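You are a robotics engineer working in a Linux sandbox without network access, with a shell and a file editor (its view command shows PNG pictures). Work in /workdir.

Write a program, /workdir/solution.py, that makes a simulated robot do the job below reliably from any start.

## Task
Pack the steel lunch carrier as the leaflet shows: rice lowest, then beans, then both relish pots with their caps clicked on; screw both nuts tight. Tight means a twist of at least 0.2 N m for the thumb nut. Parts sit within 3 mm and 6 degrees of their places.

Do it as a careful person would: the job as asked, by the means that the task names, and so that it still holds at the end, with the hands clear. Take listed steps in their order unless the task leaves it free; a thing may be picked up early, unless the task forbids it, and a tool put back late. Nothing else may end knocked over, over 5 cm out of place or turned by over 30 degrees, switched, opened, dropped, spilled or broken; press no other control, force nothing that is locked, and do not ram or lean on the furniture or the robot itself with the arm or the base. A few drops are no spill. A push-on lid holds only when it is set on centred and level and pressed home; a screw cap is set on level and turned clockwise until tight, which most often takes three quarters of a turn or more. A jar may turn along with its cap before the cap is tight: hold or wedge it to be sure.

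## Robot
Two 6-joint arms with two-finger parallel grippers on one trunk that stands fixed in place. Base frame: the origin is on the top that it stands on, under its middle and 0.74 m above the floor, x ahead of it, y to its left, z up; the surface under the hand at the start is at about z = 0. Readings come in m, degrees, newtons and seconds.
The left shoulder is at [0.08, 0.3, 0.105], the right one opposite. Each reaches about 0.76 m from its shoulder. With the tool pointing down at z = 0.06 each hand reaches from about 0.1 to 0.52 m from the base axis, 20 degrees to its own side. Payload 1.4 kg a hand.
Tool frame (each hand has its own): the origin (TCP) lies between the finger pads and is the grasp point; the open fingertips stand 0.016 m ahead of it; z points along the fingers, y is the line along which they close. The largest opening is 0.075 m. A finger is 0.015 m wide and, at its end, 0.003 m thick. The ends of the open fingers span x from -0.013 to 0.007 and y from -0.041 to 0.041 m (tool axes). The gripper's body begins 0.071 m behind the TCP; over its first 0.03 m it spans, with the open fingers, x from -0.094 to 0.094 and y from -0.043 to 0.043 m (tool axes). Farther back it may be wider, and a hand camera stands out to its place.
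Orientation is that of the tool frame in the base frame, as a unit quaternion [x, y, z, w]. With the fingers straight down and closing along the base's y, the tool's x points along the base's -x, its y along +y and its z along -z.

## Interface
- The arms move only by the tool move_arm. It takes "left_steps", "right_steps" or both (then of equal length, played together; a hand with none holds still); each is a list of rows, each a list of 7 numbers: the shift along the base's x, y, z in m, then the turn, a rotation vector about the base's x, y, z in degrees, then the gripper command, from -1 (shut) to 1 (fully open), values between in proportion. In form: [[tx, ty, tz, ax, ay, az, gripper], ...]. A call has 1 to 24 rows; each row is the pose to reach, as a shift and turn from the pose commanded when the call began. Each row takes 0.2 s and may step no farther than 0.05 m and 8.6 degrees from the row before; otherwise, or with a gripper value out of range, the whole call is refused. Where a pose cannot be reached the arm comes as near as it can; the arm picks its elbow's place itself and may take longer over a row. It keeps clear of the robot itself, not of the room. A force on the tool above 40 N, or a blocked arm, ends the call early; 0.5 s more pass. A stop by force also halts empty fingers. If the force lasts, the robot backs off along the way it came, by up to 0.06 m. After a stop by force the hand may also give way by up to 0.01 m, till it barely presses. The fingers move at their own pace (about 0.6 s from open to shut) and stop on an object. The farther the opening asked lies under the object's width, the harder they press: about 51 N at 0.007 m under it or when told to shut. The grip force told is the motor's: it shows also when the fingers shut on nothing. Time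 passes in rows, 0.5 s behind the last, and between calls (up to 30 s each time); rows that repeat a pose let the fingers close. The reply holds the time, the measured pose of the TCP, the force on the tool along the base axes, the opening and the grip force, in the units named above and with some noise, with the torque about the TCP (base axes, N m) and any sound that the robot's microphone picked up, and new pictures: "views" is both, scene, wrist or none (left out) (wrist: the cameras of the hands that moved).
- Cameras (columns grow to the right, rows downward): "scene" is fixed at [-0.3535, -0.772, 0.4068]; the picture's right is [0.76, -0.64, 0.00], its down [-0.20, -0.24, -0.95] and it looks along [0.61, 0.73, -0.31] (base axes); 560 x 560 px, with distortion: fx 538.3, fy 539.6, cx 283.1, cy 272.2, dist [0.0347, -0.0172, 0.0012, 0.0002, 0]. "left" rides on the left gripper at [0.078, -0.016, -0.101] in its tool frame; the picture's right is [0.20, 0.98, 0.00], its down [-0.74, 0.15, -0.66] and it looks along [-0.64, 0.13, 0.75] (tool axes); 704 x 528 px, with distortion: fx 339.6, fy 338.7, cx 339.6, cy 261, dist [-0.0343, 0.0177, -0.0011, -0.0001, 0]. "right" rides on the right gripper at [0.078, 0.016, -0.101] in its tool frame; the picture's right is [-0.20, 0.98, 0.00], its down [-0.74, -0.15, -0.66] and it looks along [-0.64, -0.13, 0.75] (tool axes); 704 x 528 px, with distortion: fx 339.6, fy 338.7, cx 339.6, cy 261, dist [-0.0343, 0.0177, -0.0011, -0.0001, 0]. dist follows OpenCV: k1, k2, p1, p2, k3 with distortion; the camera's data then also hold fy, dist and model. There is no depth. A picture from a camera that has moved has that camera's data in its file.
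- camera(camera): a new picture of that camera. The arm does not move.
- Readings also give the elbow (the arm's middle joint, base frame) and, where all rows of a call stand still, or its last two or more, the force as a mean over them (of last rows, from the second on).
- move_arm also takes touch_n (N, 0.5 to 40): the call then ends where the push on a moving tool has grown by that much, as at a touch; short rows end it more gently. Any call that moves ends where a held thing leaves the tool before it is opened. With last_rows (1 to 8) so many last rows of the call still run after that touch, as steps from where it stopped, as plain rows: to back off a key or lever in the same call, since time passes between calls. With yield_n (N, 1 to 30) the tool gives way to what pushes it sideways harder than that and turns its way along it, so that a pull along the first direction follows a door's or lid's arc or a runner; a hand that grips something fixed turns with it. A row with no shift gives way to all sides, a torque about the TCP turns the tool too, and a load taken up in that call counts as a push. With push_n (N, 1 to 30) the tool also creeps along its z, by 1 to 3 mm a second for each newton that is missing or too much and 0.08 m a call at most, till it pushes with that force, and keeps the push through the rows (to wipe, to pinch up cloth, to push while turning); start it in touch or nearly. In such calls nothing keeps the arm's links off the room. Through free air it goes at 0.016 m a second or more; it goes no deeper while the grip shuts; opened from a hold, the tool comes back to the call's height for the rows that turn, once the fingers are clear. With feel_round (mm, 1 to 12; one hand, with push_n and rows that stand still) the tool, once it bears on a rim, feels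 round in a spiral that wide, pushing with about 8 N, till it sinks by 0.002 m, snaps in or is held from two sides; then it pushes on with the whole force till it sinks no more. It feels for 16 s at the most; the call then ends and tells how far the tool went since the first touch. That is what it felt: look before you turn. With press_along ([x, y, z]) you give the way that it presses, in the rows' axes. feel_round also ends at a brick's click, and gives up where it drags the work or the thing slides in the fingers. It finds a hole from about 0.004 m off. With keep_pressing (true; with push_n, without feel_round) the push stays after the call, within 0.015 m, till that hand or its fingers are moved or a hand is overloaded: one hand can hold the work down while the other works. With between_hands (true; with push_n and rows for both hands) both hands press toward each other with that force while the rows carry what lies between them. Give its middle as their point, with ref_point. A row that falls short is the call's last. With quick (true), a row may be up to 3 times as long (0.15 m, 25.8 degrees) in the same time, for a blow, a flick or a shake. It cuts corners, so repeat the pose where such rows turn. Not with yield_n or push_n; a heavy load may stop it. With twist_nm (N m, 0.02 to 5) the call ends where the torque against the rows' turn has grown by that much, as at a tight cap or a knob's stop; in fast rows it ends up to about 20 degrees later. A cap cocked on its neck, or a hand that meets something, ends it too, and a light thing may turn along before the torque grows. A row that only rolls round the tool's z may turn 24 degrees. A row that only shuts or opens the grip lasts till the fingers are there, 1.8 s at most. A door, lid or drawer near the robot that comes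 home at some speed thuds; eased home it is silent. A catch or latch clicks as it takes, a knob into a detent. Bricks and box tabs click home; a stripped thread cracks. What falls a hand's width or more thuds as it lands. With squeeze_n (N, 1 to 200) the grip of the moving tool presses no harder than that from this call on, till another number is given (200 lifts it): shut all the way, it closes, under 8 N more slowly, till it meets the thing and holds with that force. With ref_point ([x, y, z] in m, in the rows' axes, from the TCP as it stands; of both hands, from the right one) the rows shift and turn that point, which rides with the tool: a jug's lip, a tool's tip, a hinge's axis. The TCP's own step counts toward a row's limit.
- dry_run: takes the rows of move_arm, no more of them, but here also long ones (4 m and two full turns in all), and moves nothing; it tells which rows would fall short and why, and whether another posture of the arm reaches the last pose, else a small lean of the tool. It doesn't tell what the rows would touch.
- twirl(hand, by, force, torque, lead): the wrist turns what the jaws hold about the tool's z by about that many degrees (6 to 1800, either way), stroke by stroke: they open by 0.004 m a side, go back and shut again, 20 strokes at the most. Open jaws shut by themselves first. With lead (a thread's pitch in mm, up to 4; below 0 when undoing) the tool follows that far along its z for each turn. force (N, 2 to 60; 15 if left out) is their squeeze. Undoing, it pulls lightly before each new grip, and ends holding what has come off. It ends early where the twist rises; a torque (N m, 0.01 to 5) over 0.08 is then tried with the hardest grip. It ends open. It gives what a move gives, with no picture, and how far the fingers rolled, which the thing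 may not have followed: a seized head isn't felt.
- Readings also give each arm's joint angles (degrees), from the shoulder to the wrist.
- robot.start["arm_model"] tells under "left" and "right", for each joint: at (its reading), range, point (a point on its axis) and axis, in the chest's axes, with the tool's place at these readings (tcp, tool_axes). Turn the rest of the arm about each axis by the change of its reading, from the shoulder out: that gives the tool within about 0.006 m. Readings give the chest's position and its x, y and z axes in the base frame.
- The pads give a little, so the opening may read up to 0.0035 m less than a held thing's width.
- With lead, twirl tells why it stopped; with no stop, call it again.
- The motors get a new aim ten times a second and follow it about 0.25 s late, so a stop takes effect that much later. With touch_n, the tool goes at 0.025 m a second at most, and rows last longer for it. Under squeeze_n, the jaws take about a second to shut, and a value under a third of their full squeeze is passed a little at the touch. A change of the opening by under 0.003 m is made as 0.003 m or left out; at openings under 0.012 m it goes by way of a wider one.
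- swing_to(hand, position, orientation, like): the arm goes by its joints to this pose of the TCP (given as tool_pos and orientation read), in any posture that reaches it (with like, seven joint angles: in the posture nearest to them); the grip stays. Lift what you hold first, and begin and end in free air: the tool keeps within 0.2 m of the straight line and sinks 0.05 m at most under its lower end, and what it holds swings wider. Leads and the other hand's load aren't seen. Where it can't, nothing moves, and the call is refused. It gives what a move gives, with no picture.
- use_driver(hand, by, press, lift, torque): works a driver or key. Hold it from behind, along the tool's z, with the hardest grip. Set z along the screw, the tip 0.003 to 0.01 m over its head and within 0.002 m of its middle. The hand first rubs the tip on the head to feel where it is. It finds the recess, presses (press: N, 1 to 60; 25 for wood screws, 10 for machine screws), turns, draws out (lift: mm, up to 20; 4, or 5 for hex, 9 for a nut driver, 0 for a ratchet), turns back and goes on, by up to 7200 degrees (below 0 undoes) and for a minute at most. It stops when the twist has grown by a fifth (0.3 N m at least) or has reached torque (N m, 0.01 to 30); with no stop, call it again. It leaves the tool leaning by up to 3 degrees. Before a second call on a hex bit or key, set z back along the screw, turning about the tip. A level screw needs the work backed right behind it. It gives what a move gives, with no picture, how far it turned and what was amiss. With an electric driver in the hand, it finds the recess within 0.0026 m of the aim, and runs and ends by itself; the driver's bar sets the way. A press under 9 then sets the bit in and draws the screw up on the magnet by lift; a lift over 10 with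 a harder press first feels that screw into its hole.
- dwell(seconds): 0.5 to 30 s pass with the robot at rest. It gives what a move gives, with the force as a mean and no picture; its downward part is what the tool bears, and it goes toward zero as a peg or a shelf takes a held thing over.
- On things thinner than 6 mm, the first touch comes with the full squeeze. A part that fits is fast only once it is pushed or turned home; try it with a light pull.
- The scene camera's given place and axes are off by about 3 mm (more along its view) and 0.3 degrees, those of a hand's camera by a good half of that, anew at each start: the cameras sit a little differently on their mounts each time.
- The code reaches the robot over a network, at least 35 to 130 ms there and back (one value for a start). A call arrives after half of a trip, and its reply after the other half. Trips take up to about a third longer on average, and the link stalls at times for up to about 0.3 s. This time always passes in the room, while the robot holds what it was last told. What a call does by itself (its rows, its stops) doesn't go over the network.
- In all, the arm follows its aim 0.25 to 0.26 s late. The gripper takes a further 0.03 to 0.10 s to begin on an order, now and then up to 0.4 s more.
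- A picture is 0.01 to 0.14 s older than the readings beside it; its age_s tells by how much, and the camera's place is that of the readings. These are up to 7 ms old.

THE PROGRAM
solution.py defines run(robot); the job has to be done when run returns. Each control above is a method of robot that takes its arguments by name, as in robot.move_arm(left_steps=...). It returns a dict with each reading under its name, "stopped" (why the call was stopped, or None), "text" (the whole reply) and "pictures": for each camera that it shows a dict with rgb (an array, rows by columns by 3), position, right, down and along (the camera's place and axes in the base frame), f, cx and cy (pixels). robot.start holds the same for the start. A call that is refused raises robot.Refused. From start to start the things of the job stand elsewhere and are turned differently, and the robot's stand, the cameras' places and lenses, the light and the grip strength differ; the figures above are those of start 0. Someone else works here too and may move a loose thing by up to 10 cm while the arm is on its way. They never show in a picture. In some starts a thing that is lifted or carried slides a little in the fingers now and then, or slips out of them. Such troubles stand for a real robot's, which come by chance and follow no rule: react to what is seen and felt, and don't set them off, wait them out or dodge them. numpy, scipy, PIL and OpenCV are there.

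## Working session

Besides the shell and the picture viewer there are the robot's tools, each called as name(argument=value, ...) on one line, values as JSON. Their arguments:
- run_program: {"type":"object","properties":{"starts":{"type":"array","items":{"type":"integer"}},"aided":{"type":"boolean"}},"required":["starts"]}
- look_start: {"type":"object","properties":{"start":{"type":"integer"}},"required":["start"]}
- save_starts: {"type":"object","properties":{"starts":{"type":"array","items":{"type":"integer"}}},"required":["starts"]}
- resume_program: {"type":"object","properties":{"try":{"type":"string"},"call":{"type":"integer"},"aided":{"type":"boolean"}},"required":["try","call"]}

Start 0 reads:
time_s: 0.0
left_tool_pos: [0.3976, 0.2961, 0.1301]
left_orientation: [0.0, 1.0, -0.003, -0.01]
left_contact_force: [0.1, -0.5, -0.4]
left_torque: [0.0, 0.01, 0.0]
left_width: 0.075
left_finger_force: 0.1
left_joint angles: [0.4, 26.0, 0.0, 71.6, 83.6, 89.7, 0.4]
left_elbow: [0.1959, 0.299, 0.3422]
right_tool_pos: [0.3966, -0.2971, 0.1269]
right_orientation: [0.002, 1.0, 0.001, -0.017]
right_contact_force: [0.6, 0.7, 1.0]
right_torque: [-0.01, 0.0, 0.01]
right_width: 0.075
right_finger_force: 0.0
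right_joint angles: [0.4, 26.6, 0.0, 71.7, 83.8, 89.9, 0.5]
right_elbow: [0.198, -0.2989, 0.3409]
chest position: [-0.0, -0.0001, 0.1051]
chest axes: [[1.0, 0.0, 0.0], [0.0, 1.0, 0.0], [0.0, 0.0, 1.0]]
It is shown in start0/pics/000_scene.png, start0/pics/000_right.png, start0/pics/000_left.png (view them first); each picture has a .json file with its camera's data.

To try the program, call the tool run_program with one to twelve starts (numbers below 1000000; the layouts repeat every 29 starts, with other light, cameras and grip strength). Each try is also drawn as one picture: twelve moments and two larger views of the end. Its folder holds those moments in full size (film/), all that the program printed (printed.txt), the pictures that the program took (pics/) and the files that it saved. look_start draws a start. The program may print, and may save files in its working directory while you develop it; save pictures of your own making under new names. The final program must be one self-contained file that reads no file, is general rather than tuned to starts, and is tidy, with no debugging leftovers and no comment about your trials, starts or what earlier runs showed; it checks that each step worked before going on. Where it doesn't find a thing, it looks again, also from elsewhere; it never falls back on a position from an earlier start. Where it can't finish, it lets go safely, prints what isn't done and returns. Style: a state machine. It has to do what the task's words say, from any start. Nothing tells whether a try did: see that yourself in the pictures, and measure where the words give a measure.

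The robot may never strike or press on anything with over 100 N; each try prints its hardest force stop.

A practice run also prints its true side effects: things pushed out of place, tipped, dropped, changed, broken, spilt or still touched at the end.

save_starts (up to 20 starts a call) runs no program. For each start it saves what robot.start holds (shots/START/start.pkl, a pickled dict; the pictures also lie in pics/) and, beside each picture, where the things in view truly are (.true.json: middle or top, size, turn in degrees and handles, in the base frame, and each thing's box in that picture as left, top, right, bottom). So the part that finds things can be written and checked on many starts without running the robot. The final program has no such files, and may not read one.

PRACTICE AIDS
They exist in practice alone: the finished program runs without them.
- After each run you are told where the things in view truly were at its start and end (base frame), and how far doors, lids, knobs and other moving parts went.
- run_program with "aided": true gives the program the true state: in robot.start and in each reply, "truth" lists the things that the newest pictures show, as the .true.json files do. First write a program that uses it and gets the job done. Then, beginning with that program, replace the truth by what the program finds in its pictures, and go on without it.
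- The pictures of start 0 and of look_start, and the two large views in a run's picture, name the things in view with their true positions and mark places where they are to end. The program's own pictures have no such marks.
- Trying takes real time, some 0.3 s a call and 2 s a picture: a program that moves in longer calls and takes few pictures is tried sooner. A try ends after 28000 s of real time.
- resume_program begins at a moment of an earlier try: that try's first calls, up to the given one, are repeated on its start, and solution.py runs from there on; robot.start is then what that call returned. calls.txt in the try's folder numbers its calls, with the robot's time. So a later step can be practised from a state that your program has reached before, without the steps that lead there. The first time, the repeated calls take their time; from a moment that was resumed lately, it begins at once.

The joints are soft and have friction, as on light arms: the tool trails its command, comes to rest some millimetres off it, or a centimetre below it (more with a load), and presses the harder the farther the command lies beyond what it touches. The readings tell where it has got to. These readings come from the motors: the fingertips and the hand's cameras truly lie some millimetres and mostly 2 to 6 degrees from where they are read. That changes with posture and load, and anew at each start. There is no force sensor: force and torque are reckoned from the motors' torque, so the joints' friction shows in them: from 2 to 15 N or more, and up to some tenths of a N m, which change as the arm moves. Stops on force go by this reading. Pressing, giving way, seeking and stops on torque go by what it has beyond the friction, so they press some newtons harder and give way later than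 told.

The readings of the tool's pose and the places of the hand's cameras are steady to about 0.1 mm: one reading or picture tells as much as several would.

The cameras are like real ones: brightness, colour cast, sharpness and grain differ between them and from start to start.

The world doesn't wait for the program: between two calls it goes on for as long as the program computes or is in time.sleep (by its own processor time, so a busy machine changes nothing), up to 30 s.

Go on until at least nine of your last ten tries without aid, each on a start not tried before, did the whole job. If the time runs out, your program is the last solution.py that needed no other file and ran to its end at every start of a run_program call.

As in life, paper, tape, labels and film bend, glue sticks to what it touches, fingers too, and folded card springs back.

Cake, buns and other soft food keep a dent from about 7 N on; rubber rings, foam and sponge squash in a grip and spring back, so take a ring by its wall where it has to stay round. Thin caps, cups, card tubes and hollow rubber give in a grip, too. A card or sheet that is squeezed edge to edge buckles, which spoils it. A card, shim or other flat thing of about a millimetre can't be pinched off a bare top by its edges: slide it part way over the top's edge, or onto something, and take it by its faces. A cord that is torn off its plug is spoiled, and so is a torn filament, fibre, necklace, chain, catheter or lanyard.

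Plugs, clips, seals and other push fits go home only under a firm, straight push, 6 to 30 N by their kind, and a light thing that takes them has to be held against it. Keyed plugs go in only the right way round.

```bash
cd /workdir; ls -laR . | head -50; cat start0/pics/*.json; nproc; free -g; python3 -V; pip list 2>/dev/null
```

```text
.:
total 16
drwxr-xr-x  4 agent agent 4096 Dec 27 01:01 .
drwxr-xr-x 22 root  root  4096 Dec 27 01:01 ..
drwxr-xr-x  2 agent agent 4096 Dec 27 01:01 pics
drwxr-xr-x  3 agent agent 4096 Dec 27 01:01 start0

./pics:
total 8
drwxr-xr-x 2 agent agent 4096 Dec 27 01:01 .
drwxr-xr-x 4 agent agent 4096 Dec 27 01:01 ..

./start0:
total 12
drwxr-xr-x 3 agent agent 4096 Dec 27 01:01 .
drwxr-xr-x 4 agent agent 4096 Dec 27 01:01 ..
drwxr-xr-x 2 agent agent 4096 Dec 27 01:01 pics

./start0/pics:
total 1352
drwxr-xr-x 2 agent agent   4096 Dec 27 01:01 .
drwxr-xr-x 3 agent agent   4096 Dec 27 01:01 ..
-rw-r--r-- 1 agent agent    277 Jan  1  1970 000_left.json
-rw-r--r-- 1 agent agent 536042 Jan  1  1970 000_left.png
-rw-r--r-- 1 agent agent    277 Jan  1  1970 000_right.json
-rw-r--r-- 1 agent agent 422103 Jan  1  1970 000_right.png
-rw-r--r-- 1 agent agent    275 Jan  1  1970 000_scene.json
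-rw-r--r-- 1 agent agent 400589 Jan  1  1970 000_scene.png
{"position": [0.3217, 0.2813, 0.2319], "right": [-0.2047, 0.9788, -0.0016], "down": [0.7519, 0.1583, 0.64], "along": [0.6267, 0.1298, -0.7683], "f": 339.6, "cx": 339.6, "cy": 261.0, "fy": 338.7, "dist": [-0.0343, 0.0177, -0.0011, -0.0001, 0], "model": "radial", "age_s": 0.034}{"position": [0.3236, -0.2808, 0.23], "right": [0.2051, 0.9788, -0.0058], "down": [0.7609, -0.1557, 0.63], "along": [0.6156, -0.1336, -0.7766], "f": 339.6, "cx": 339.6, "cy": 261.0, "fy": 338.7, "dist": [-0.0343, 0.0177, -0.0011, -0.0001, 0], "model": "radial", "age_s": 0.045}{"position": [-0.3535, -0.772, 0.4068], "right": [0.7645, -0.6446, 0.0], "down": [-0.2024, -0.2401, -0.9494], "along": [0.612, 0.7259, -0.314], "f": 538.3, "cx": 283.1, "cy": 272.2, "fy": 539.6, "dist": [0.0347, -0.0172, 0.0012, 0.0002, 0], "model": "radial", "age_s": 0.102}2
               total        used        free      shared  buff/cache   available
Mem:               3           0           3           0           0           3
Swap:              0           0           0
Python 3.13.15
```

View /workdir/start0/pics/000_scene.png

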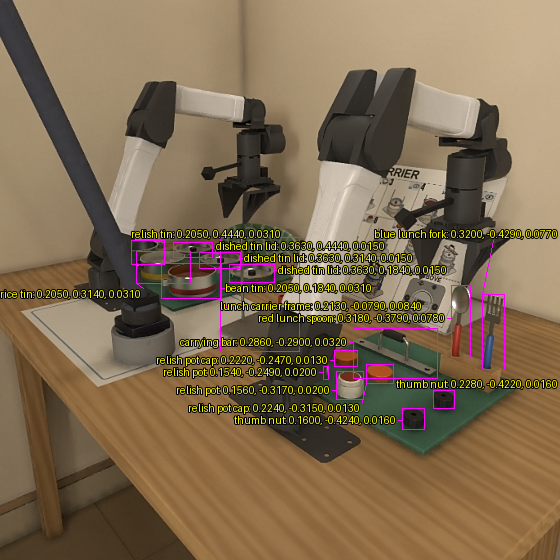

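View /workdir/start0/pics/000_right.png

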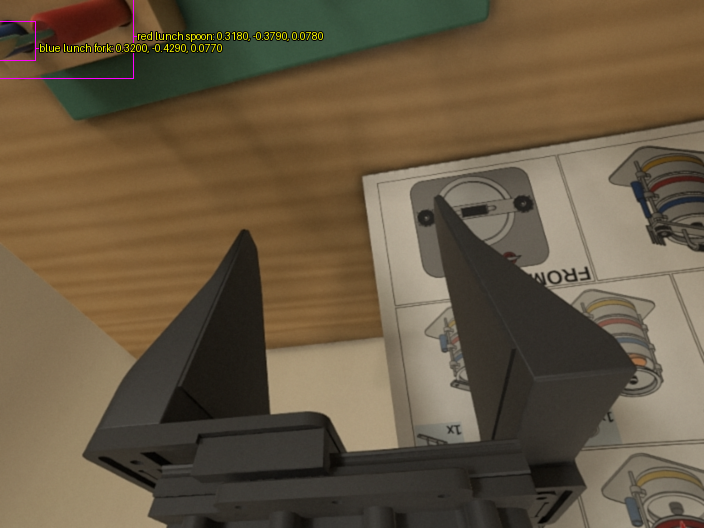

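View /workdir/start0/pics/000_left.png

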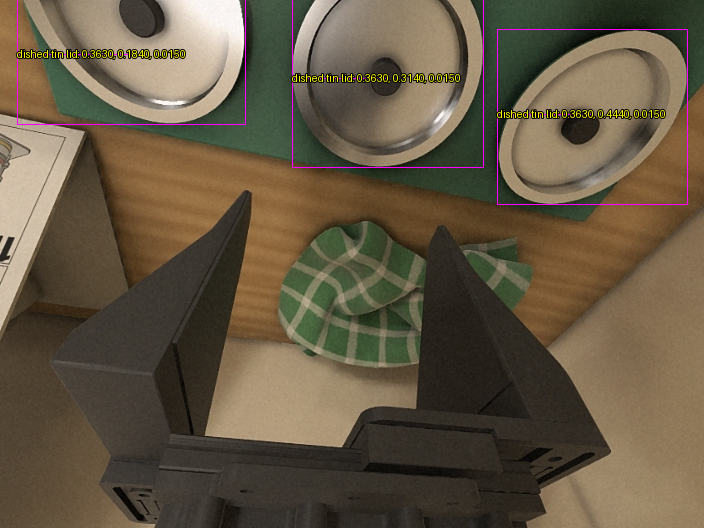

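save_starts(starts=[0,1,2,3,4,5,6,7,8,9,10,11,12,13,14,15,16,17,18,19])

```text
shots/0: start.pkl, pics/000_scene.true.json, pics/000_right.true.json, pics/000_left.true.json
shots/1: start.pkl, pics/000_scene.true.json, pics/000_right.true.json, pics/000_left.true.json
shots/2: start.pkl, pics/000_scene.true.json, pics/000_right.true.json, pics/000_left.true.json
shots/3: start.pkl, pics/000_scene.true.json, pics/000_right.true.json, pics/000_left.true.json
shots/4: start.pkl, pics/000_scene.true.json, pics/000_right.true.json, pics/000_left.true.json
shots/5: start.pkl, pics/000_scene.true.json, pics/000_right.true.json, pics/000_left.true.json
shots/6: start.pkl, pics/000_scene.true.json, pics/000_right.true.json, pics/000_left.true.json
shots/7: start.pkl, pics/000_scene.true.json, pics/000_right.true.json, pics/000_left.true.json
shots/8: start.pkl, pics/000_scene.true.json, pics/000_right.true.json, pics/000_left.true.json
shots/9: start.pkl, pics/000_scene.true.json, pics/000_right.true.json, pics/000_left.true.json
shots/10: start.pkl, pics/000_scene.true.json, pics/000_right.true.json, pics/000_left.true.json
shots/11: start.pkl, pics/000_scene.true.json, pics/000_right.true.json, pics/000_left.true.json
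shots/12: start.pkl, pics/000_scene.true.json, pics/000_right.true.json, pics/000_left.true.json
shots/13: start.pkl, pics/000_scene.true.json, pics/000_right.true.json, pics/000_left.true.json
shots/14: start.pkl, pics/000_scene.true.json, pics/000_right.true.json, pics/000_left.true.json
shots/15: start.pkl, pics/000_scene.true.json, pics/000_right.true.json, pics/000_left.true.json
start 16: the simulator could not run this start; take another
shots/17: start.pkl, pics/000_scene.true.json, pics/000_right.true.json, pics/000_left.true.json
shots/18: start.pkl, pics/000_scene.true.json, pics/000_right.true.json, pics/000_left.true.json
shots/19: start.pkl, pics/000_scene.true.json, pics/000_right.true.json, pics/000_left.true.json
```

look_start(start=1)

```text
time_s: 0.0
left_tool_pos: [0.3945, 0.2961, 0.1128]
left_orientation: [0.0, 1.0, -0.003, -0.016]
left_contact_force: [0.8, 0.0, -1.5]
left_torque: [-0.02, -0.02, -0.02]
left_width: 0.0749
left_finger_force: 0.1
left_joint angles: [0.4, 25.5, 0.0, 76.3, 79.9, 89.6, 0.4]
left_elbow: [0.1941, 0.2989, 0.3429]
right_tool_pos: [0.3992, -0.2964, 0.1187]
right_orientation: [0.004, 1.0, 0.002, -0.011]
right_contact_force: [-0.3, -0.2, -0.7]
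right_torque: [-0.04, 0.01, -0.03]
right_width: 0.0749
right_finger_force: 0.0
right_joint angles: [0.4, 26.3, 0.0, 73.8, 81.2, 89.8, 0.8]
right_elbow: [0.1971, -0.2991, 0.3421]
chest position: [0.0, 0.0001, 0.1049]
chest axes: [[1.0, 0.0, 0.0], [0.0, 1.0, 0.0], [0.0, 0.0, 1.0]]
pictures: runs/002_start1/pics/000_scene.png, runs/002_start1/pics/000_right.png, runs/002_start1/pics/000_left.png
```

```bash
cd /workdir; ls -R shots/0 runs; cat shots/0/pics/*.true.json; python3 -c "
import pickle
d=pickle.load(open('shots/0/start.pkl','rb'))
for k,v in d.items():
    if k=='pictures':
        for c,p in v.items(): print(c,{a:(b.shape if hasattr(b,'shape') and b.ndim==3 else b) for a,b in p.items()})
    else: print(k,repr(v))
"; python3 -c "import cv2,scipy,numpy,PIL; print(cv2.__version__,scipy.__version__,numpy.__version__,PIL.__version__)"; python3 -c "import matplotlib"; python3 -c "import torch"; python3 -c "import sklearn"
```

```text
runs:
002_start1

runs/002_start1:
pics

runs/002_start1/pics:
000_left.json
000_left.png
000_right.json
000_right.png
000_scene.json
000_scene.png

shots/0:
pics
start.pkl

shots/0/pics:
000_left.json
000_left.png
000_left.true.json
000_right.json
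000_right.png
000_right.true.json
000_scene.json
000_scene.png
000_scene.true.json
{"time_s": 0.0, "things": [{"name": "lunch carrier frame", "centre": [0.213, -0.079, 0.084], "size": [0.16, 0.141, 0.168], "yaw": -82.0, "tilt": 0, "foot_top_z": [0.0, 0.168]}, {"name": "rice tin", "centre": [0.205, 0.314, 0.031], "size": [0.144, 0.1, 0.046], "yaw": 0.0, "tilt": 0, "foot_top_z": [0.008, 0.054]}, {"name": "dished tin lid", "centre": [0.363, 0.444, 0.015], "size": [0.104, 0.104, 0.013], "yaw": 180.0, "tilt": 0, "foot_top_z": [0.008, 0.021], "box": [497, 29, 687, 204]}, {"name": "bean tin", "centre": [0.205, 0.184, 0.031], "size": [0.144, 0.1, 0.046], "yaw": 0.0, "tilt": 0, "foot_top_z": [0.008, 0.054]}, {"name": "dished tin lid", "centre": [0.363, 0.314, 0.015], "size": [0.104, 0.104, 0.013], "yaw": 180.0, "tilt": 0, "foot_top_z": [0.008, 0.021], "box": [292, -14, 483, 167]}, {"name": "relish tin", "centre": [0.205, 0.444, 0.031], "size": [0.144, 0.1, 0.046], "yaw": 0.0, "tilt": 0, "foot_top_z": [0.008, 0.054]}, {"name": "dished tin lid", "centre": [0.363, 0.184, 0.015], "size": [0.104, 0.104, 0.013], "yaw": 180.0, "tilt": 0, "foot_top_z": [0.008, 0.021], "box": [17, -16, 245, 124]}, {"name": "relish pot", "centre": [0.154, -0.249, 0.02], "size": [0.038, 0.038, 0.024], "yaw": -178.0, "tilt": 0, "foot_top_z": [0.008, 0.033]}, {"name": "relish pot", "centre": [0.156, -0.317, 0.02], "size": [0.038, 0.038, 0.024], "yaw": -178.0, "tilt": 0, "foot_top_z": [0.008, 0.033]}, {"name": "carrying bar", "centre": [0.286, -0.29, 0.032], "size": [0.15, 0.02, 0.047], "yaw": -88.0, "tilt": 0, "foot_top_z": [0.008, 0.055]}, {"name": "red lunch spoon", "centre": [0.318, -0.379, 0.078], "size": [0.03, 0.01, 0.141], "yaw": -88.0, "tilt": 0, "foot_top_z": [0.008, 0.149]}, {"name": "blue lunch fork",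 "centre": [0.32, -0.429, 0.077], "size": [0.022, 0.01, 0.138], "yaw": -88.0, "tilt": 0, "foot_top_z": [0.008, 0.146]}, {"name": "relish pot cap", "centre": [0.222, -0.247, 0.013], "size": [0.038, 0.038, 0.01], "yaw": -178.0, "tilt": 0, "foot_top_z": [0.008, 0.018]}, {"name": "thumb nut", "centre": [0.16, -0.424, 0.016], "size": [0.027, 0.027, 0.016], "yaw": -178.0, "tilt": 0, "foot_top_z": [0.008, 0.024]}, {"name": "relish pot cap", "centre": [0.224, -0.315, 0.013], "size": [0.038, 0.038, 0.01], "yaw": -178.0, "tilt": 0, "foot_top_z": [0.008, 0.018]}, {"name": "thumb nut", "centre": [0.228, -0.422, 0.016], "size": [0.027, 0.027, 0.016], "yaw": -178.0, "tilt": 0, "foot_top_z": [0.008, 0.024]}]}{"time_s": 0.0, "things": [{"name": "lunch carrier frame", "centre": [0.213, -0.079, 0.084], "size": [0.16, 0.141, 0.168], "yaw": -82.0, "tilt": 0, "foot_top_z": [0.0, 0.168]}, {"name": "rice tin", "centre": [0.205, 0.314, 0.031], "size": [0.144, 0.1, 0.046], "yaw": 0.0, "tilt": 0, "foot_top_z": [0.008, 0.054]}, {"name": "dished tin lid", "centre": [0.363, 0.444, 0.015], "size": [0.104, 0.104, 0.013], "yaw": 180.0, "tilt": 0, "foot_top_z": [0.008, 0.021]}, {"name": "bean tin", "centre": [0.205, 0.184, 0.031], "size": [0.144, 0.1, 0.046], "yaw": 0.0, "tilt": 0, "foot_top_z": [0.008, 0.054]}, {"name": "dished tin lid", "centre": [0.363, 0.314, 0.015], "size": [0.104, 0.104, 0.013], "yaw": 180.0, "tilt": 0, "foot_top_z": [0.008, 0.021]}, {"name": "relish tin", "centre": [0.205, 0.444, 0.031], "size": [0.144, 0.1, 0.046], "yaw": 0.0, "tilt": 0, "foot_top_z": [0.008, 0.054]}, {"name": "dished tin lid", "centre": [0.363, 0.184, 0.015], "size": [0.104, 0.104, 0.013], "yaw": 180.0, "tilt": 0, "foot_top_z": [0.008, 0.021]}, {"name": "relish pot", "centre": [0.154, -0.249, 0.02], "size": [0.038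, 0.038, 0.024], "yaw": -178.0, "tilt": 0, "foot_top_z": [0.008, 0.033]}, {"name": "relish pot", "centre": [0.156, -0.317, 0.02], "size": [0.038, 0.038, 0.024], "yaw": -178.0, "tilt": 0, "foot_top_z": [0.008, 0.033]}, {"name": "carrying bar", "centre": [0.286, -0.29, 0.032], "size": [0.15, 0.02, 0.047], "yaw": -88.0, "tilt": 0, "foot_top_z": [0.008, 0.055]}, {"name": "red lunch spoon", "centre": [0.318, -0.379, 0.078], "size": [0.03, 0.01, 0.141], "yaw": -88.0, "tilt": 0, "foot_top_z": [0.008, 0.149], "box": [-34, -10, 133, 78]}, {"name": "blue lunch fork", "centre": [0.32, -0.429, 0.077], "size": [0.022, 0.01, 0.138], "yaw": -88.0, "tilt": 0, "foot_top_z": [0.008, 0.146], "box": [-33, 21, 35, 60]}, {"name": "relish pot cap", "centre": [0.222, -0.247, 0.013], "size": [0.038, 0.038, 0.01], "yaw": -178.0, "tilt": 0, "foot_top_z": [0.008, 0.018]}, {"name": "thumb nut", "centre": [0.16, -0.424, 0.016], "size": [0.027, 0.027, 0.016], "yaw": -178.0, "tilt": 0, "foot_top_z": [0.008, 0.024]}, {"name": "relish pot cap", "centre": [0.224, -0.315, 0.013], "size": [0.038, 0.038, 0.01], "yaw": -178.0, "tilt": 0, "foot_top_z": [0.008, 0.018]}, {"name": "thumb nut", "centre": [0.228, -0.422, 0.016], "size": [0.027, 0.027, 0.016], "yaw": -178.0, "tilt": 0, "foot_top_z": [0.008, 0.024]}]}{"time_s": 0.0, "things": [{"name": "lunch carrier frame", "centre": [0.213, -0.079, 0.084], "size": [0.16, 0.141, 0.168], "yaw": -82.0, "tilt": 0, "foot_top_z": [0.0, 0.168], "box": [220, 237, 299, 351]}, {"name": "rice tin", "centre": [0.205, 0.314, 0.031], "size": [0.144, 0.1, 0.046], "yaw": 0.0, "tilt": 0, "foot_top_z": [0.008, 0.054], "box": [136, 251, 190, 283]}, {"name": "dished tin lid", "centre": [0.363, 0.444, 0.015], "size": [0.104, 0.104, 0.013], "yaw": 180.0, "tilt": 0, "foot_top_z": [0.008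, 0.021], "box": [173, 242, 212, 257]}, {"name": "bean tin", "centre": [0.205, 0.184, 0.031], "size": [0.144, 0.1, 0.046], "yaw": 0.0, "tilt": 0, "foot_top_z": [0.008, 0.054], "box": [161, 263, 221, 298]}, {"name": "dished tin lid", "centre": [0.363, 0.314, 0.015], "size": [0.104, 0.104, 0.013], "yaw": 180.0, "tilt": 0, "foot_top_z": [0.008, 0.021], "box": [199, 252, 240, 268]}, {"name": "relish tin", "centre": [0.205, 0.444, 0.031], "size": [0.144, 0.1, 0.046], "yaw": 0.0, "tilt": 0, "foot_top_z": [0.008, 0.054], "box": [131, 240, 164, 264]}, {"name": "dished tin lid", "centre": [0.363, 0.184, 0.015], "size": [0.104, 0.104, 0.013], "yaw": 180.0, "tilt": 0, "foot_top_z": [0.008, 0.021], "box": [229, 264, 274, 282]}, {"name": "relish pot", "centre": [0.154, -0.249, 0.02], "size": [0.038, 0.038, 0.024], "yaw": -178.0, "tilt": 0, "foot_top_z": [0.008, 0.033], "box": [323, 366, 328, 379]}, {"name": "relish pot", "centre": [0.156, -0.317, 0.02], "size": [0.038, 0.038, 0.024], "yaw": -178.0, "tilt": 0, "foot_top_z": [0.008, 0.033], "box": [336, 371, 363, 399]}, {"name": "carrying bar", "centre": [0.286, -0.29, 0.032], "size": [0.15, 0.02, 0.047], "yaw": -88.0, "tilt": 0, "foot_top_z": [0.008, 0.055], "box": [353, 328, 437, 378]}, {"name": "red lunch spoon", "centre": [0.318, -0.379, 0.078], "size": [0.03, 0.01, 0.141], "yaw": -88.0, "tilt": 0, "foot_top_z": [0.008, 0.149], "box": [451, 285, 470, 357]}, {"name": "blue lunch fork", "centre": [0.32, -0.429, 0.077], "size": [0.022, 0.01, 0.138], "yaw": -88.0, "tilt": 0, "foot_top_z": [0.008, 0.146], "box": [482, 294, 504, 369]}, {"name": "relish pot cap", "centre": [0.222, -0.247, 0.013], "size": [0.038, 0.038, 0.01], "yaw": -178.0, "tilt": 0, "foot_top_z": [0.008, 0.018], "box": [334, 350, 357, 366]}, {"name": "thumb nut", "centre":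 [0.16, -0.424, 0.016], "size": [0.027, 0.027, 0.016], "yaw": -178.0, "tilt": 0, "foot_top_z": [0.008, 0.024], "box": [402, 408, 424, 429]}, {"name": "relish pot cap", "centre": [0.224, -0.315, 0.013], "size": [0.038, 0.038, 0.01], "yaw": -178.0, "tilt": 0, "foot_top_z": [0.008, 0.018], "box": [366, 364, 393, 383]}, {"name": "thumb nut", "centre": [0.228, -0.422, 0.016], "size": [0.027, 0.027, 0.016], "yaw": -178.0, "tilt": 0, "foot_top_z": [0.008, 0.024], "box": [433, 390, 454, 408]}]}stopped None
text 'time_s: 0.0\nleft_tool_pos: [0.3976, 0.2961, 0.1301]\nleft_orientation: [0.0, 1.0, -0.003, -0.01]\nleft_contact_force: [0.1, -0.5, -0.4]\nleft_torque: [0.0, 0.01, 0.0]\nleft_width: 0.075\nleft_finger_force: 0.1\nleft_joint angles: [0.4, 26.0, 0.0, 71.6, 83.6, 89.7, 0.4]\nleft_elbow: [0.1959, 0.299, 0.3422]\nright_tool_pos: [0.3966, -0.2971, 0.1269]\nright_orientation: [0.002, 1.0, 0.001, -0.017]\nright_contact_force: [0.6, 0.7, 1.0]\nright_torque: [-0.01, 0.0, 0.01]\nright_width: 0.075\nright_finger_force: 0.0\nright_joint angles: [0.4, 26.6, 0.0, 71.7, 83.8, 89.9, 0.5]\nright_elbow: [0.198, -0.2989, 0.3409]\nchest position: [-0.0, -0.0001, 0.1051]\nchest axes: [[1.0, 0.0, 0.0], [0.0, 1.0, 0.0], [0.0, 0.0, 1.0]]'
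time_s 0.0
left_tool_pos [0.3976, 0.2961, 0.1301]
left_orientation [0.0, 1.0, -0.003, -0.01]
left_contact_force [0.1, -0.5, -0.4]
left_torque [0.0, 0.01, 0.0]
left_width 0.075
left_finger_force 0.1
left_joint angles [0.4, 26.0, 0.0, 71.6, 83.6, 89.7, 0.4]
left_elbow [0.1959, 0.299, 0.3422]
right_tool_pos [0.3966, -0.2971, 0.1269]
right_orientation [0.002, 1.0, 0.001, -0.017]
right_contact_force [0.6, 0.7, 1.0]
right_torque [-0.01, 0.0, 0.01]
right_width 0.075
right_finger_force 0.0
right_joint angles [0.4, 26.6, 0.0, 71.7, 83.8, 89.9, 0.5]
right_elbow [0.198, -0.2989, 0.3409]
chest position [-0.0, -0.0001, 0.1051]
chest axes [[1.0, 0.0, 0.0], [0.0, 1.0, 0.0], [0.0, 0.0, 1.0]]
scene {'position': array([-0.3535, -0.772 ,  0.4068]), 'right': array([ 0.7645, -0.6446,  0.    ]), 'down': array([-0.2024, -0.2401, -0.9494]), 'along': array([ 0.612 ,  0.7259, -0.314 ]), 'f': 538.3, 'cx': 283.1, 'cy': 272.2, 'fy': 539.6, 'dist': array([ 0.0347, -0.0172,  0.0012,  0.0002,  0.    ]), 'model': 'radial', 'age_s': 0.102, 'rgb': (560, 560, 3)}
right {'position': array([ 0.3236, -0.2808,  0.23  ]), 'right': array([ 0.2051,  0.9788, -0.0058]), 'down': array([ 0.7609, -0.1557,  0.63  ]), 'along': array([ 0.6156, -0.1336, -0.7766]), 'f': 339.6, 'cx': 339.6, 'cy': 261.0, 'fy': 338.7, 'dist': array([-0.0343,  0.0177, -0.0011, -0.0001,  0.    ]), 'model': 'radial', 'age_s': 0.045, 'rgb': (528, 704, 3)}
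left {'position': array([0.3217, 0.2813, 0.2319]), 'right': array([-0.2047,  0.9788, -0.0016]), 'down': array([0.7519, 0.1583, 0.64  ]), 'along': array([ 0.6267,  0.1298, -0.7683]), 'f': 339.6, 'cx': 339.6, 'cy': 261.0, 'fy': 338.7, 'dist': array([-0.0343,  0.0177, -0.0011, -0.0001,  0.    ]), 'model': 'radial', 'age_s': 0.034, 'rgb': (528, 704, 3)}
arm_model {'left': {'at': [0.39, 26.05, 0.0, 71.55, 83.6, 89.65, 0.43], 'range': [[-148.0, 173.0], [-88.0, 118.0], [0.0, 0.0], [2.0, 175.0], [-88.0, 88.0], [2.0, 178.0], [-118.0, 118.0]], 'point': [[0.06, 0.3, -0.0409], [0.08, 0.2998, 0.0], [0.08, 0.2998, 0.0], [0.1959, 0.299, 0.2372], [0.4467, 0.2973, 0.2643], [0.4846, 0.2971, 0.1895], [0.4444, 0.2971, 0.155]], 'axis': [[0.0, 0.0, -1.0], [0.0069, 1.0, 0.0], [0.0, 0.0, 0.0], [0.0069, 1.0, 0.0], [0.0069, 1.0, 0.0], [0.9998, -0.0069, -0.021], [0.021, 0.0059, 0.9998]], 'slides': [False, False, False, False, False, False, False], 'tcp': [0.3977, 0.2963, 0.025], 'tool_axes': [[-0.9998, -0.0006, 0.021], [-0.0007, 1.0, -0.0059], [-0.021, -0.0059, -0.9998]]}, 'right': {'at': [0.35, 26.58, 0.0, 71.69, 83.77, 89.9, 0.53], 'range': [[-148.0, 173.0], [-88.0, 118.0], [0.0, 0.0], [2.0, 175.0], [-88.0, 88.0], [2.0, 178.0], [-118.0, 118.0]], 'point': [[0.06, -0.3, -0.0409], [0.08, -0.2999, 0.0], [0.08, -0.2999, 0.0], [0.1981, -0.2991, 0.2361], [0.4492, -0.2976, 0.2603], [0.486, -0.2974, 0.1849], [0.4453, -0.2976, 0.151]], 'axis': [[0.0, 0.0, 1.0], [-0.0061, 1.0, 0.0], [0.0, 0.0, 0.0], [-0.0061, 1.0, 0.0], [-0.0061, 1.0, 0.0], [-0.9993, -0.0061, 0.0356], [-0.0357, 0.0016, -0.9994]], 'slides': [False, False, False, False, False, False, False], 'tcp': [0.3967, -0.2972, 0.0217], 'tool_axes': [[-0.9994, 0.0031, 0.0357], [0.0032, 1.0, 0.0015], [-0.0357, 0.0016, -0.9994]]}}
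4.12.0 1.16.1 2.3.5 12.3.0Traceback (most recent call last):
  File "<string>", line 1, in <module>
    import matplotlib
ModuleNotFoundError: No module named 'matplotlib'
Traceback (most recent call last):
  File "<string>", line 1, in <module>
    import torch
ModuleNotFoundError: No module named 'torch'
Traceback (most recent call last):
  File "<string>", line 1, in <module>
    import sklearn
ModuleNotFoundError: No module named 'sklearn'
```

View /workdir/runs/002_start1/pics/000_scene.png

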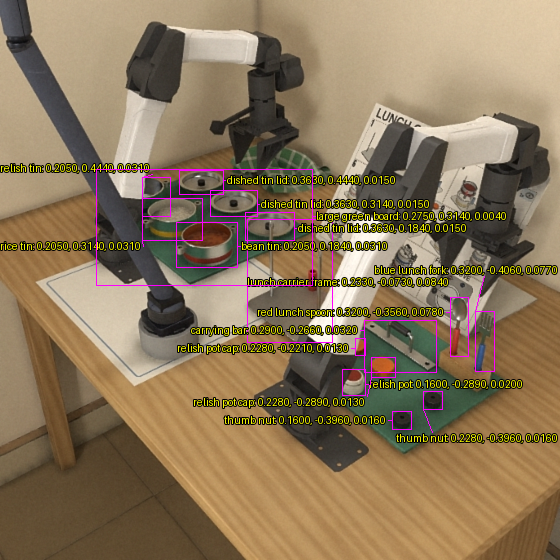

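save_starts(starts=[20,21,22,23,24,25,26,27,28,45])

```text
shots/20: start.pkl, pics/000_scene.true.json, pics/000_right.true.json, pics/000_left.true.json
shots/21: start.pkl, pics/000_scene.true.json, pics/000_right.true.json, pics/000_left.true.json
shots/22: start.pkl, pics/000_scene.true.json, pics/000_right.true.json, pics/000_left.true.json
shots/23: start.pkl, pics/000_scene.true.json, pics/000_right.true.json, pics/000_left.true.json
shots/24: start.pkl, pics/000_scene.true.json, pics/000_right.true.json, pics/000_left.true.json
shots/25: start.pkl, pics/000_scene.true.json, pics/000_right.true.json, pics/000_left.true.json
shots/26: start.pkl, pics/000_scene.true.json, pics/000_right.true.json, pics/000_left.true.json
shots/27: start.pkl, pics/000_scene.true.json, pics/000_right.true.json, pics/000_left.true.json
shots/28: start.pkl, pics/000_scene.true.json, pics/000_right.true.json, pics/000_left.true.json
start 45: the simulator could not run this start; take another
```

```bash
cd /workdir; cat > /tmp/tab.py <<'E'
import json,glob,os,pickle
import numpy as np
for s in sorted(int(x) for x in os.listdir('shots')):
    try: t=json.load(open(f'shots/{s}/pics/000_scene.true.json'))['things']
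    except: continue
    d=pickle.load(open(f'shots/{s}/start.pkl','rb'))
    print('---',s, d['pictures']['scene']['position'], d['left_tool_pos'], d['right_tool_pos'])
    print('  '+' | '.join(f"{x['name'].replace('relish','r').replace('lunch ','').replace('dished tin ','')} {x['centre'][0]:.3f},{x['centre'][1]:.3f} {x['yaw']:.0f}" for x in sorted(t,key=lambda x:x['name'])))
E
python3 /tmp/tab.py
python3 -c "
import cv2,numpy as np,os
ss=sorted(int(x) for x in os.listdir('shots') if os.path.exists(f'shots/{x}/start.pkl'))
ims=[cv2.putText(cv2.imread(f'shots/{s}/pics/000_scene.png'),str(s),(5,30),0,1,(0,0,255),2) for s in ss]
for k in range(0,len(ims),9):
    g=ims[k:k+9]
    while len(g)<9: g.append(np.zeros_like(ims[0]))
    cv2.imwrite(f'/tmp/m{k//9}.png',np.vstack([np.hstack(g[i:i+3]) for i in (0,3,6)]))
"
```

```text
--- 0 [-0.3535 -0.772   0.4068] [0.3976, 0.2961, 0.1301] [0.3966, -0.2971, 0.1269]
  bean tin 0.205,0.184 0 | blue fork 0.320,-0.429 -88 | carrying bar 0.286,-0.290 -88 | lid 0.363,0.444 180 | lid 0.363,0.314 180 | lid 0.363,0.184 180 | carrier frame 0.213,-0.079 -82 | red spoon 0.318,-0.379 -88 | r pot 0.154,-0.249 -178 | r pot 0.156,-0.317 -178 | r pot cap 0.222,-0.247 -178 | r pot cap 0.224,-0.315 -178 | r tin 0.205,0.444 0 | rice tin 0.205,0.314 0 | thumb nut 0.160,-0.424 -178 | thumb nut 0.228,-0.422 -178
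--- 1 [-0.4898 -0.9216  0.8289] [0.3945, 0.2961, 0.1128] [0.3992, -0.2964, 0.1187]
  bean tin 0.205,0.184 0 | blue fork 0.320,-0.406 -90 | carrying bar 0.290,-0.266 -90 | lid 0.363,0.444 180 | lid 0.363,0.314 180 | lid 0.363,0.184 180 | large green board 0.275,0.314 -90 | carrier frame 0.233,-0.073 -89 | red spoon 0.320,-0.356 -90 | r pot 0.160,-0.289 180 | r pot cap 0.228,-0.221 180 | r pot cap 0.228,-0.289 180 | r tin 0.205,0.444 0 | rice tin 0.205,0.314 0 | thumb nut 0.160,-0.396 180 | thumb nut 0.228,-0.396 180
--- 2 [-0.3113 -1.153   0.5058] [0.3988, 0.2964, 0.1123] [0.3988, -0.2967, 0.1185]
  bean tin 0.205,0.184 0 | blue fork 0.320,-0.406 -90 | carrying bar 0.290,-0.266 -90 | lid 0.363,0.444 180 | lid 0.363,0.314 180 | lid 0.363,0.184 180 | carrier frame 0.215,-0.077 -98 | red spoon 0.320,-0.356 -90 | r pot 0.160,-0.221 180 | r pot 0.160,-0.289 180 | r pot cap 0.228,-0.221 180 | r pot cap 0.228,-0.289 180 | r tin 0.205,0.444 0 | rice tin 0.205,0.314 0 | thumb nut 0.160,-0.396 180 | thumb nut 0.228,-0.396 180
--- 3 [-0.2148  0.0543  1.4684] [0.3979, 0.2963, 0.1042] [0.4001, -0.2969, 0.1173]
  bean tin 0.205,0.184 0 | blue fork 0.321,-0.413 -91 | carrying bar 0.292,-0.273 -91 | lid 0.363,0.444 180 | lid 0.363,0.314 180 | lid 0.363,0.184 180 | carrier frame 0.196,-0.071 -105 | red spoon 0.321,-0.363 -91 | r pot 0.163,-0.226 179 | r pot 0.162,-0.294 179 | r pot cap 0.231,-0.227 179 | r pot cap 0.230,-0.295 179 | r tin 0.205,0.444 0 | rice tin 0.205,0.314 0 | thumb nut 0.161,-0.401 179 | thumb nut 0.229,-0.402 179
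--- 4 [-0.5331 -0.8795  0.8484] [0.397, 0.2964, 0.1173] [0.3985, -0.297, 0.1189]
  bean tin 0.205,0.184 0 | blue fork 0.320,-0.406 -90 | carrying bar 0.290,-0.266 -90 | lid 0.363,0.444 180 | lid 0.363,0.314 180 | lid 0.363,0.184 180 | large green board 0.275,0.314 -90 | carrier frame 0.197,-0.078 -88 | red spoon 0.320,-0.356 -90 | r pot 0.160,-0.289 180 | r pot cap 0.228,-0.289 180 | r tin 0.205,0.444 0 | rice tin 0.205,0.314 0 | small green board 0.245,-0.311 -90 | thumb nut 0.160,-0.396 180 | thumb nut 0.228,-0.396 180
--- 5 [-0.9712 -1.0957  0.7933] [0.397, 0.2968, 0.1122] [0.3983, -0.296, 0.1188]
  bean tin 0.205,0.184 0 | blue fork 0.320,-0.406 -90 | carrying bar 0.290,-0.266 -90 | lid 0.363,0.444 180 | lid 0.363,0.314 180 | lid 0.363,0.184 180 | large green board 0.275,0.314 -90 | carrier frame 0.252,-0.082 -94 | red spoon 0.320,-0.356 -90 | r pot 0.160,-0.289 180 | r pot cap 0.228,-0.289 180 | r tin 0.205,0.444 0 | rice tin 0.205,0.314 0 | small green board 0.245,-0.311 -90 | thumb nut 0.160,-0.396 180 | thumb nut 0.228,-0.396 180
--- 6 [-0.3569 -0.7547  0.4743] [0.3981, 0.2966, 0.1124] [0.3987, -0.2968, 0.1189]
  bean tin 0.205,0.184 0 | blue fork 0.317,-0.436 -93 | carrying bar 0.294,-0.294 -93 | lid 0.363,0.444 180 | lid 0.363,0.314 180 | lid 0.363,0.184 180 | large green board 0.275,0.314 -90 | carrier frame 0.211,-0.082 -88 | red spoon 0.320,-0.386 -93 | r pot 0.163,-0.311 177 | r pot cap 0.235,-0.246 177 | r pot cap 0.231,-0.314 177 | r tin 0.205,0.444 0 | rice tin 0.205,0.314 0 | thumb nut 0.158,-0.418 177 | thumb nut 0.226,-0.421 177
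--- 7 [-0.566  -0.8202  0.8277] [0.3986, 0.298, 0.1033] [0.3982, -0.2966, 0.1217]
  bean tin 0.255,0.184 0 | blue fork 0.370,-0.406 -90 | carrying bar 0.340,-0.266 -90 | lid 0.413,0.444 180 | lid 0.413,0.314 180 | lid 0.413,0.184 180 | large green board 0.325,0.314 -90 | carrier frame 0.261,-0.083 -95 | red spoon 0.370,-0.356 -90 | r pot 0.210,-0.289 180 | r pot cap 0.278,-0.221 180 | r pot cap 0.278,-0.289 180 | r tin 0.255,0.444 0 | rice tin 0.255,0.314 0 | thumb nut 0.210,-0.396 180 | thumb nut 0.278,-0.396 180
--- 8 [-0.2769 -1.1709  0.4907] [0.3916, 0.2955, 0.1118] [0.4005, -0.2956, 0.1167]
  bean tin 0.205,0.184 0 | blue fork 0.320,-0.406 -90 | carrying bar 0.290,-0.266 -90 | lid 0.363,0.444 180 | lid 0.363,0.314 180 | lid 0.363,0.184 180 | carrier frame 0.227,-0.079 -91 | red spoon 0.320,-0.356 -90 | r pot 0.160,-0.221 180 | r pot 0.160,-0.289 180 | r pot cap 0.228,-0.221 180 | r pot cap 0.228,-0.289 180 | r tin 0.205,0.444 0 | rice tin 0.205,0.314 0 | thumb nut 0.160,-0.396 180 | thumb nut 0.228,-0.396 180
--- 9 [-0.283  -0.1526  1.416 ] [0.3976, 0.2967, 0.1122] [0.3992, -0.2966, 0.1191]
  bean tin 0.205,0.184 0 | blue fork 0.320,-0.406 -90 | carrying bar 0.290,-0.266 -90 | lid 0.363,0.444 180 | lid 0.363,0.314 180 | lid 0.363,0.184 180 | carrier frame 0.260,-0.083 -91 | red spoon 0.320,-0.356 -90 | r pot 0.160,-0.221 180 | r pot 0.160,-0.289 180 | r pot cap 0.228,-0.221 180 | r pot cap 0.228,-0.289 180 | r tin 0.205,0.444 0 | rice tin 0.205,0.314 0 | thumb nut 0.160,-0.396 180 | thumb nut 0.228,-0.396 180
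--- 10 [-0.0266  0.0346  1.1382] [0.3977, 0.2964, 0.1263] [0.3959, -0.2965, 0.1259]
  bean tin 0.255,0.184 0 | blue fork 0.375,-0.417 -90 | carrying bar 0.344,-0.277 -90 | lid 0.413,0.444 180 | lid 0.413,0.314 180 | lid 0.413,0.184 180 | large green board 0.325,0.314 -90 | carrier frame 0.282,-0.073 -77 | red spoon 0.375,-0.367 -90 | r pot 0.214,-0.233 -180 | r pot 0.215,-0.301 -180 | r pot cap 0.282,-0.232 -180 | r pot cap 0.283,-0.300 -180 | r tin 0.255,0.444 0 | rice tin 0.255,0.314 0 | small green board 0.300,-0.322 -90
--- 11 [-0.5032 -0.9733  0.7206] [0.3962, 0.2967, 0.1182] [0.3991, -0.2967, 0.1188]
  bean tin 0.205,0.184 0 | blue fork 0.319,-0.417 -88 | carrying bar 0.285,-0.278 -88 | lid 0.363,0.444 180 | lid 0.363,0.314 180 | lid 0.363,0.184 180 | large green board 0.275,0.314 -90 | carrier frame 0.212,-0.077 -95 | red spoon 0.318,-0.367 -88 | r pot 0.156,-0.304 -178 | r pot cap 0.222,-0.234 -178 | r pot cap 0.224,-0.302 -178 | r tin 0.205,0.444 0 | rice tin 0.205,0.314 0 | thumb nut 0.159,-0.411 -178 | thumb nut 0.227,-0.409 -178
--- 12 [-0.255  -1.1023  0.7108] [0.3978, 0.296, 0.1043] [0.4, -0.2962, 0.1188]
  bean tin 0.205,0.184 0 | blue fork 0.320,-0.406 -90 | carrying bar 0.290,-0.266 -90 | lid 0.363,0.444 180 | lid 0.363,0.314 180 | lid 0.363,0.184 180 | carrier frame 0.214,-0.079 -89 | red spoon 0.320,-0.356 -90 | r pot 0.160,-0.221 180 | r pot 0.160,-0.289 180 | r pot cap 0.228,-0.221 180 | r pot cap 0.228,-0.289 180 | r tin 0.205,0.444 0 | rice tin 0.205,0.314 0 | thumb nut 0.160,-0.396 180 | thumb nut 0.228,-0.396 180
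--- 13 [-0.6785 -0.9503  0.5065] [0.3956, 0.296, 0.1129] [0.3988, -0.2967, 0.1189]
  bean tin 0.205,0.184 0 | blue fork 0.326,-0.430 -92 | carrying bar 0.300,-0.289 -92 | lid 0.363,0.444 180 | lid 0.363,0.314 180 | lid 0.363,0.184 180 | large green board 0.275,0.314 -90 | carrier frame 0.193,-0.087 -89 | red spoon 0.327,-0.380 -92 | r pot 0.169,-0.309 178 | r pot cap 0.239,-0.242 178 | r pot cap 0.237,-0.310 178 | r tin 0.205,0.444 0 | rice tin 0.205,0.314 0 | thumb nut 0.166,-0.416 178 | thumb nut 0.234,-0.417 178
--- 14 [-0.2167 -0.044   1.4633] [0.398, 0.2969, 0.1239] [0.3955, -0.2968, 0.1248]
  bean tin 0.205,0.184 0 | blue fork 0.336,-0.420 -85 | carrying bar 0.295,-0.283 -85 | lid 0.363,0.444 180 | lid 0.363,0.314 180 | lid 0.363,0.184 180 | large green board 0.275,0.314 -90 | carrier frame 0.268,-0.077 -80 | red spoon 0.332,-0.370 -85 | r pot 0.162,-0.249 -175 | r pot cap 0.229,-0.243 -175 | r pot cap 0.235,-0.311 -175 | r tin 0.205,0.444 0 | rice tin 0.205,0.314 0 | thumb nut 0.176,-0.423 -175 | thumb nut 0.244,-0.418 -175
--- 15 [-0.3042 -0.7374  0.5362] [0.3989, 0.2962, 0.1105] [0.3986, -0.2961, 0.1189]
  bean tin 0.205,0.184 0 | blue fork 0.320,-0.411 -91 | carrying bar 0.293,-0.271 -91 | lid 0.363,0.444 180 | lid 0.363,0.314 180 | lid 0.363,0.184 180 | large green board 0.275,0.314 -90 | carrier frame 0.223,-0.078 -93 | red spoon 0.321,-0.361 -91 | r pot 0.162,-0.292 179 | r pot cap 0.232,-0.225 179 | r pot cap 0.230,-0.293 179 | r tin 0.205,0.444 0 | rice tin 0.205,0.314 0 | thumb nut 0.161,-0.399 179 | thumb nut 0.228,-0.400 179
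--- 17 [-0.3356 -1.0948  0.6925] [0.3977, 0.2962, 0.1131] [0.3976, -0.2964, 0.1204]
  bean tin 0.205,0.184 0 | blue fork 0.318,-0.429 -91 | carrying bar 0.291,-0.288 -91 | lid 0.363,0.444 180 | lid 0.363,0.314 180 | lid 0.363,0.184 180 | carrier frame 0.208,-0.083 -95 | red spoon 0.319,-0.379 -91 | r pot 0.162,-0.240 179 | r pot 0.161,-0.308 179 | r pot cap 0.230,-0.242 179 | r pot cap 0.229,-0.310 179 | r tin 0.205,0.444 0 | rice tin 0.205,0.314 0 | thumb nut 0.158,-0.415 179 | thumb nut 0.226,-0.416 179
--- 18 [-0.3973 -0.7251  0.4567] [0.398, 0.2959, 0.1126] [0.3986, -0.2959, 0.1188]
  bean tin 0.205,0.184 0 | blue fork 0.328,-0.429 -87 | carrying bar 0.291,-0.291 -87 | lid 0.363,0.444 180 | lid 0.363,0.314 180 | lid 0.363,0.184 180 | large green board 0.275,0.314 -90 | carrier frame 0.267,-0.072 -85 | red spoon 0.326,-0.379 -87 | r pot 0.162,-0.320 -177 | r pot cap 0.227,-0.249 -177 | r pot cap 0.230,-0.317 -177 | r tin 0.205,0.444 0 | rice tin 0.205,0.314 0 | thumb nut 0.168,-0.427 -177 | thumb nut 0.236,-0.424 -177
--- 19 [-0.1377 -1.2256  0.4487] [0.3976, 0.2961, 0.1125] [0.3991, -0.2963, 0.1189]
  bean tin 0.205,0.184 0 | blue fork 0.320,-0.406 -90 | carrying bar 0.290,-0.266 -90 | lid 0.363,0.444 180 | lid 0.363,0.314 180 | lid 0.363,0.184 180 | carrier frame 0.238,-0.074 -88 | red spoon 0.320,-0.356 -90 | r pot 0.160,-0.221 180 | r pot 0.160,-0.289 180 | r pot cap 0.228,-0.221 180 | r pot cap 0.228,-0.289 180 | r tin 0.205,0.444 0 | rice tin 0.205,0.314 0 | thumb nut 0.160,-0.396 180 | thumb nut 0.228,-0.396 180
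--- 20 [-0.3646 -0.767   0.3536] [0.3983, 0.296, 0.1123] [0.3986, -0.2967, 0.119]
  bean tin 0.205,0.184 0 | blue fork 0.332,-0.409 -85 | carrying bar 0.290,-0.272 -85 | lid 0.363,0.444 180 | lid 0.363,0.314 180 | lid 0.363,0.184 180 | large green board 0.275,0.314 -90 | carrier frame 0.269,-0.086 -91 | red spoon 0.328,-0.359 -85 | r pot 0.163,-0.305 -175 | r pot cap 0.225,-0.232 -175 | r pot cap 0.230,-0.300 -175 | r tin 0.205,0.444 0 | rice tin 0.205,0.314 0 | thumb nut 0.171,-0.412 -175 | thumb nut 0.239,-0.406 -175
--- 21 [-0.3267 -0.0807  1.4209] [0.3993, 0.2961, 0.111] [0.3985, -0.2965, 0.118]
  bean tin 0.205,0.184 0 | blue fork 0.325,-0.412 -91 | carrying bar 0.297,-0.271 -91 | lid 0.363,0.444 180 | lid 0.363,0.314 180 | lid 0.363,0.184 180 | carrier frame 0.258,-0.083 -95 | red spoon 0.326,-0.362 -91 | r pot 0.168,-0.224 179 | r pot 0.167,-0.292 179 | r pot cap 0.236,-0.225 179 | r pot cap 0.235,-0.293 179 | r tin 0.205,0.444 0 | rice tin 0.205,0.314 0 | thumb nut 0.165,-0.399 179 | thumb nut 0.233,-0.400 179
--- 22 [-0.0957 -1.2453  0.3901] [0.3985, 0.2965, 0.1102] [0.3981, -0.2964, 0.1169]
  bean tin 0.205,0.184 0 | blue fork 0.320,-0.406 -90 | carrying bar 0.290,-0.266 -90 | lid 0.363,0.444 180 | lid 0.363,0.314 180 | lid 0.363,0.184 180 | carrier frame 0.267,-0.075 -86 | red spoon 0.320,-0.356 -90 | r pot 0.160,-0.221 180 | r pot 0.160,-0.289 180 | r pot cap 0.228,-0.221 180 | r pot cap 0.228,-0.289 180 | r tin 0.205,0.444 0 | rice tin 0.205,0.314 0 | thumb nut 0.160,-0.396 180 | thumb nut 0.228,-0.396 180
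--- 23 [-0.1896 -0.1251  1.4547] [0.3947, 0.2962, 0.1137] [0.3982, -0.2961, 0.1199]
  bean tin 0.205,0.184 0 | blue fork 0.320,-0.406 -90 | carrying bar 0.290,-0.266 -90 | lid 0.363,0.444 180 | lid 0.363,0.314 180 | lid 0.363,0.184 180 | carrier frame 0.218,-0.084 -94 | red spoon 0.320,-0.356 -90 | r pot 0.160,-0.221 180 | r pot 0.160,-0.289 180 | r pot cap 0.228,-0.221 180 | r pot cap 0.228,-0.289 180 | r tin 0.205,0.444 0 | rice tin 0.205,0.314 0 | thumb nut 0.160,-0.396 180 | thumb nut 0.228,-0.396 180
--- 24 [-0.2769 -0.8971  1.0123] [0.3968, 0.2959, 0.1169] [0.3989, -0.2966, 0.1171]
  bean tin 0.205,0.184 0 | blue fork 0.320,-0.406 -90 | carrying bar 0.290,-0.266 -90 | lid 0.363,0.444 180 | lid 0.363,0.314 180 | lid 0.363,0.184 180 | large green board 0.275,0.314 -90 | carrier frame 0.246,-0.073 -92 | red spoon 0.320,-0.356 -90 | r pot 0.160,-0.289 180 | r pot cap 0.228,-0.221 180 | r pot cap 0.228,-0.289 180 | r tin 0.205,0.444 0 | rice tin 0.205,0.314 0 | thumb nut 0.160,-0.396 180 | thumb nut 0.228,-0.396 180
--- 25 [-0.0599 -0.1608  1.119 ] [0.398, 0.2962, 0.1124] [0.3983, -0.2962, 0.1193]
  bean tin 0.205,0.184 0 | blue fork 0.325,-0.407 -87 | carrying bar 0.288,-0.269 -87 | lid 0.363,0.444 180 | lid 0.363,0.314 180 | lid 0.363,0.184 180 | carrier frame 0.243,-0.082 -97 | red spoon 0.323,-0.357 -87 | r pot 0.156,-0.231 -177 | r pot 0.160,-0.299 -177 | r pot cap 0.224,-0.227 -177 | r pot cap 0.227,-0.295 -177 | r tin 0.205,0.444 0 | rice tin 0.205,0.314 0 | thumb nut 0.165,-0.405 -177 | thumb nut 0.233,-0.402 -177
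--- 26 [ 0.0166 -0.8973  0.4852] [0.3995, 0.2964, 0.1092] [0.3983, -0.2966, 0.1193]
  bean tin 0.205,0.184 0 | blue fork 0.321,-0.425 -92 | carrying bar 0.295,-0.284 -92 | lid 0.363,0.444 180 | lid 0.363,0.314 180 | lid 0.363,0.184 180 | carrier frame 0.224,-0.082 -84 | red spoon 0.322,-0.375 -92 | r pot 0.166,-0.235 178 | r pot 0.164,-0.303 178 | r pot cap 0.234,-0.237 178 | r pot cap 0.232,-0.305 178 | r tin 0.205,0.444 0 | rice tin 0.205,0.314 0 | thumb nut 0.161,-0.410 178 | thumb nut 0.229,-0.412 178
--- 27 [-0.2518 -1.1911  0.5072] [0.3982, 0.2967, 0.124] [0.3946, -0.2964, 0.1243]
  bean tin 0.205,0.184 0 | blue fork 0.337,-0.415 -85 | carrying bar 0.295,-0.278 -85 | lid 0.363,0.444 180 | lid 0.363,0.314 180 | lid 0.363,0.184 180 | carrier frame 0.244,-0.073 -90 | red spoon 0.333,-0.365 -85 | r pot 0.161,-0.246 -175 | r pot 0.167,-0.313 -175 | r pot cap 0.229,-0.239 -175 | r pot cap 0.235,-0.307 -175 | r tin 0.205,0.444 0 | rice tin 0.205,0.314 0 | thumb nut 0.177,-0.420 -175 | thumb nut 0.245,-0.414 -175
--- 28 [-0.9751 -1.2043  0.5791] [0.3938, 0.2966, 0.1156] [0.399, -0.2965, 0.1188]
  bean tin 0.205,0.184 0 | blue fork 0.321,-0.435 -93 | carrying bar 0.299,-0.293 -93 | lid 0.363,0.444 180 | lid 0.363,0.314 180 | lid 0.363,0.184 180 | carrier frame 0.214,-0.084 -89 | red spoon 0.324,-0.385 -93 | r pot 0.172,-0.240 177 | r pot 0.168,-0.308 177 | r pot cap 0.240,-0.244 177 | r pot cap 0.236,-0.312 177 | r tin 0.205,0.444 0 | rice tin 0.205,0.314 0 | thumb nut 0.161,-0.415 177 | thumb nut 0.229,-0.419 177
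```

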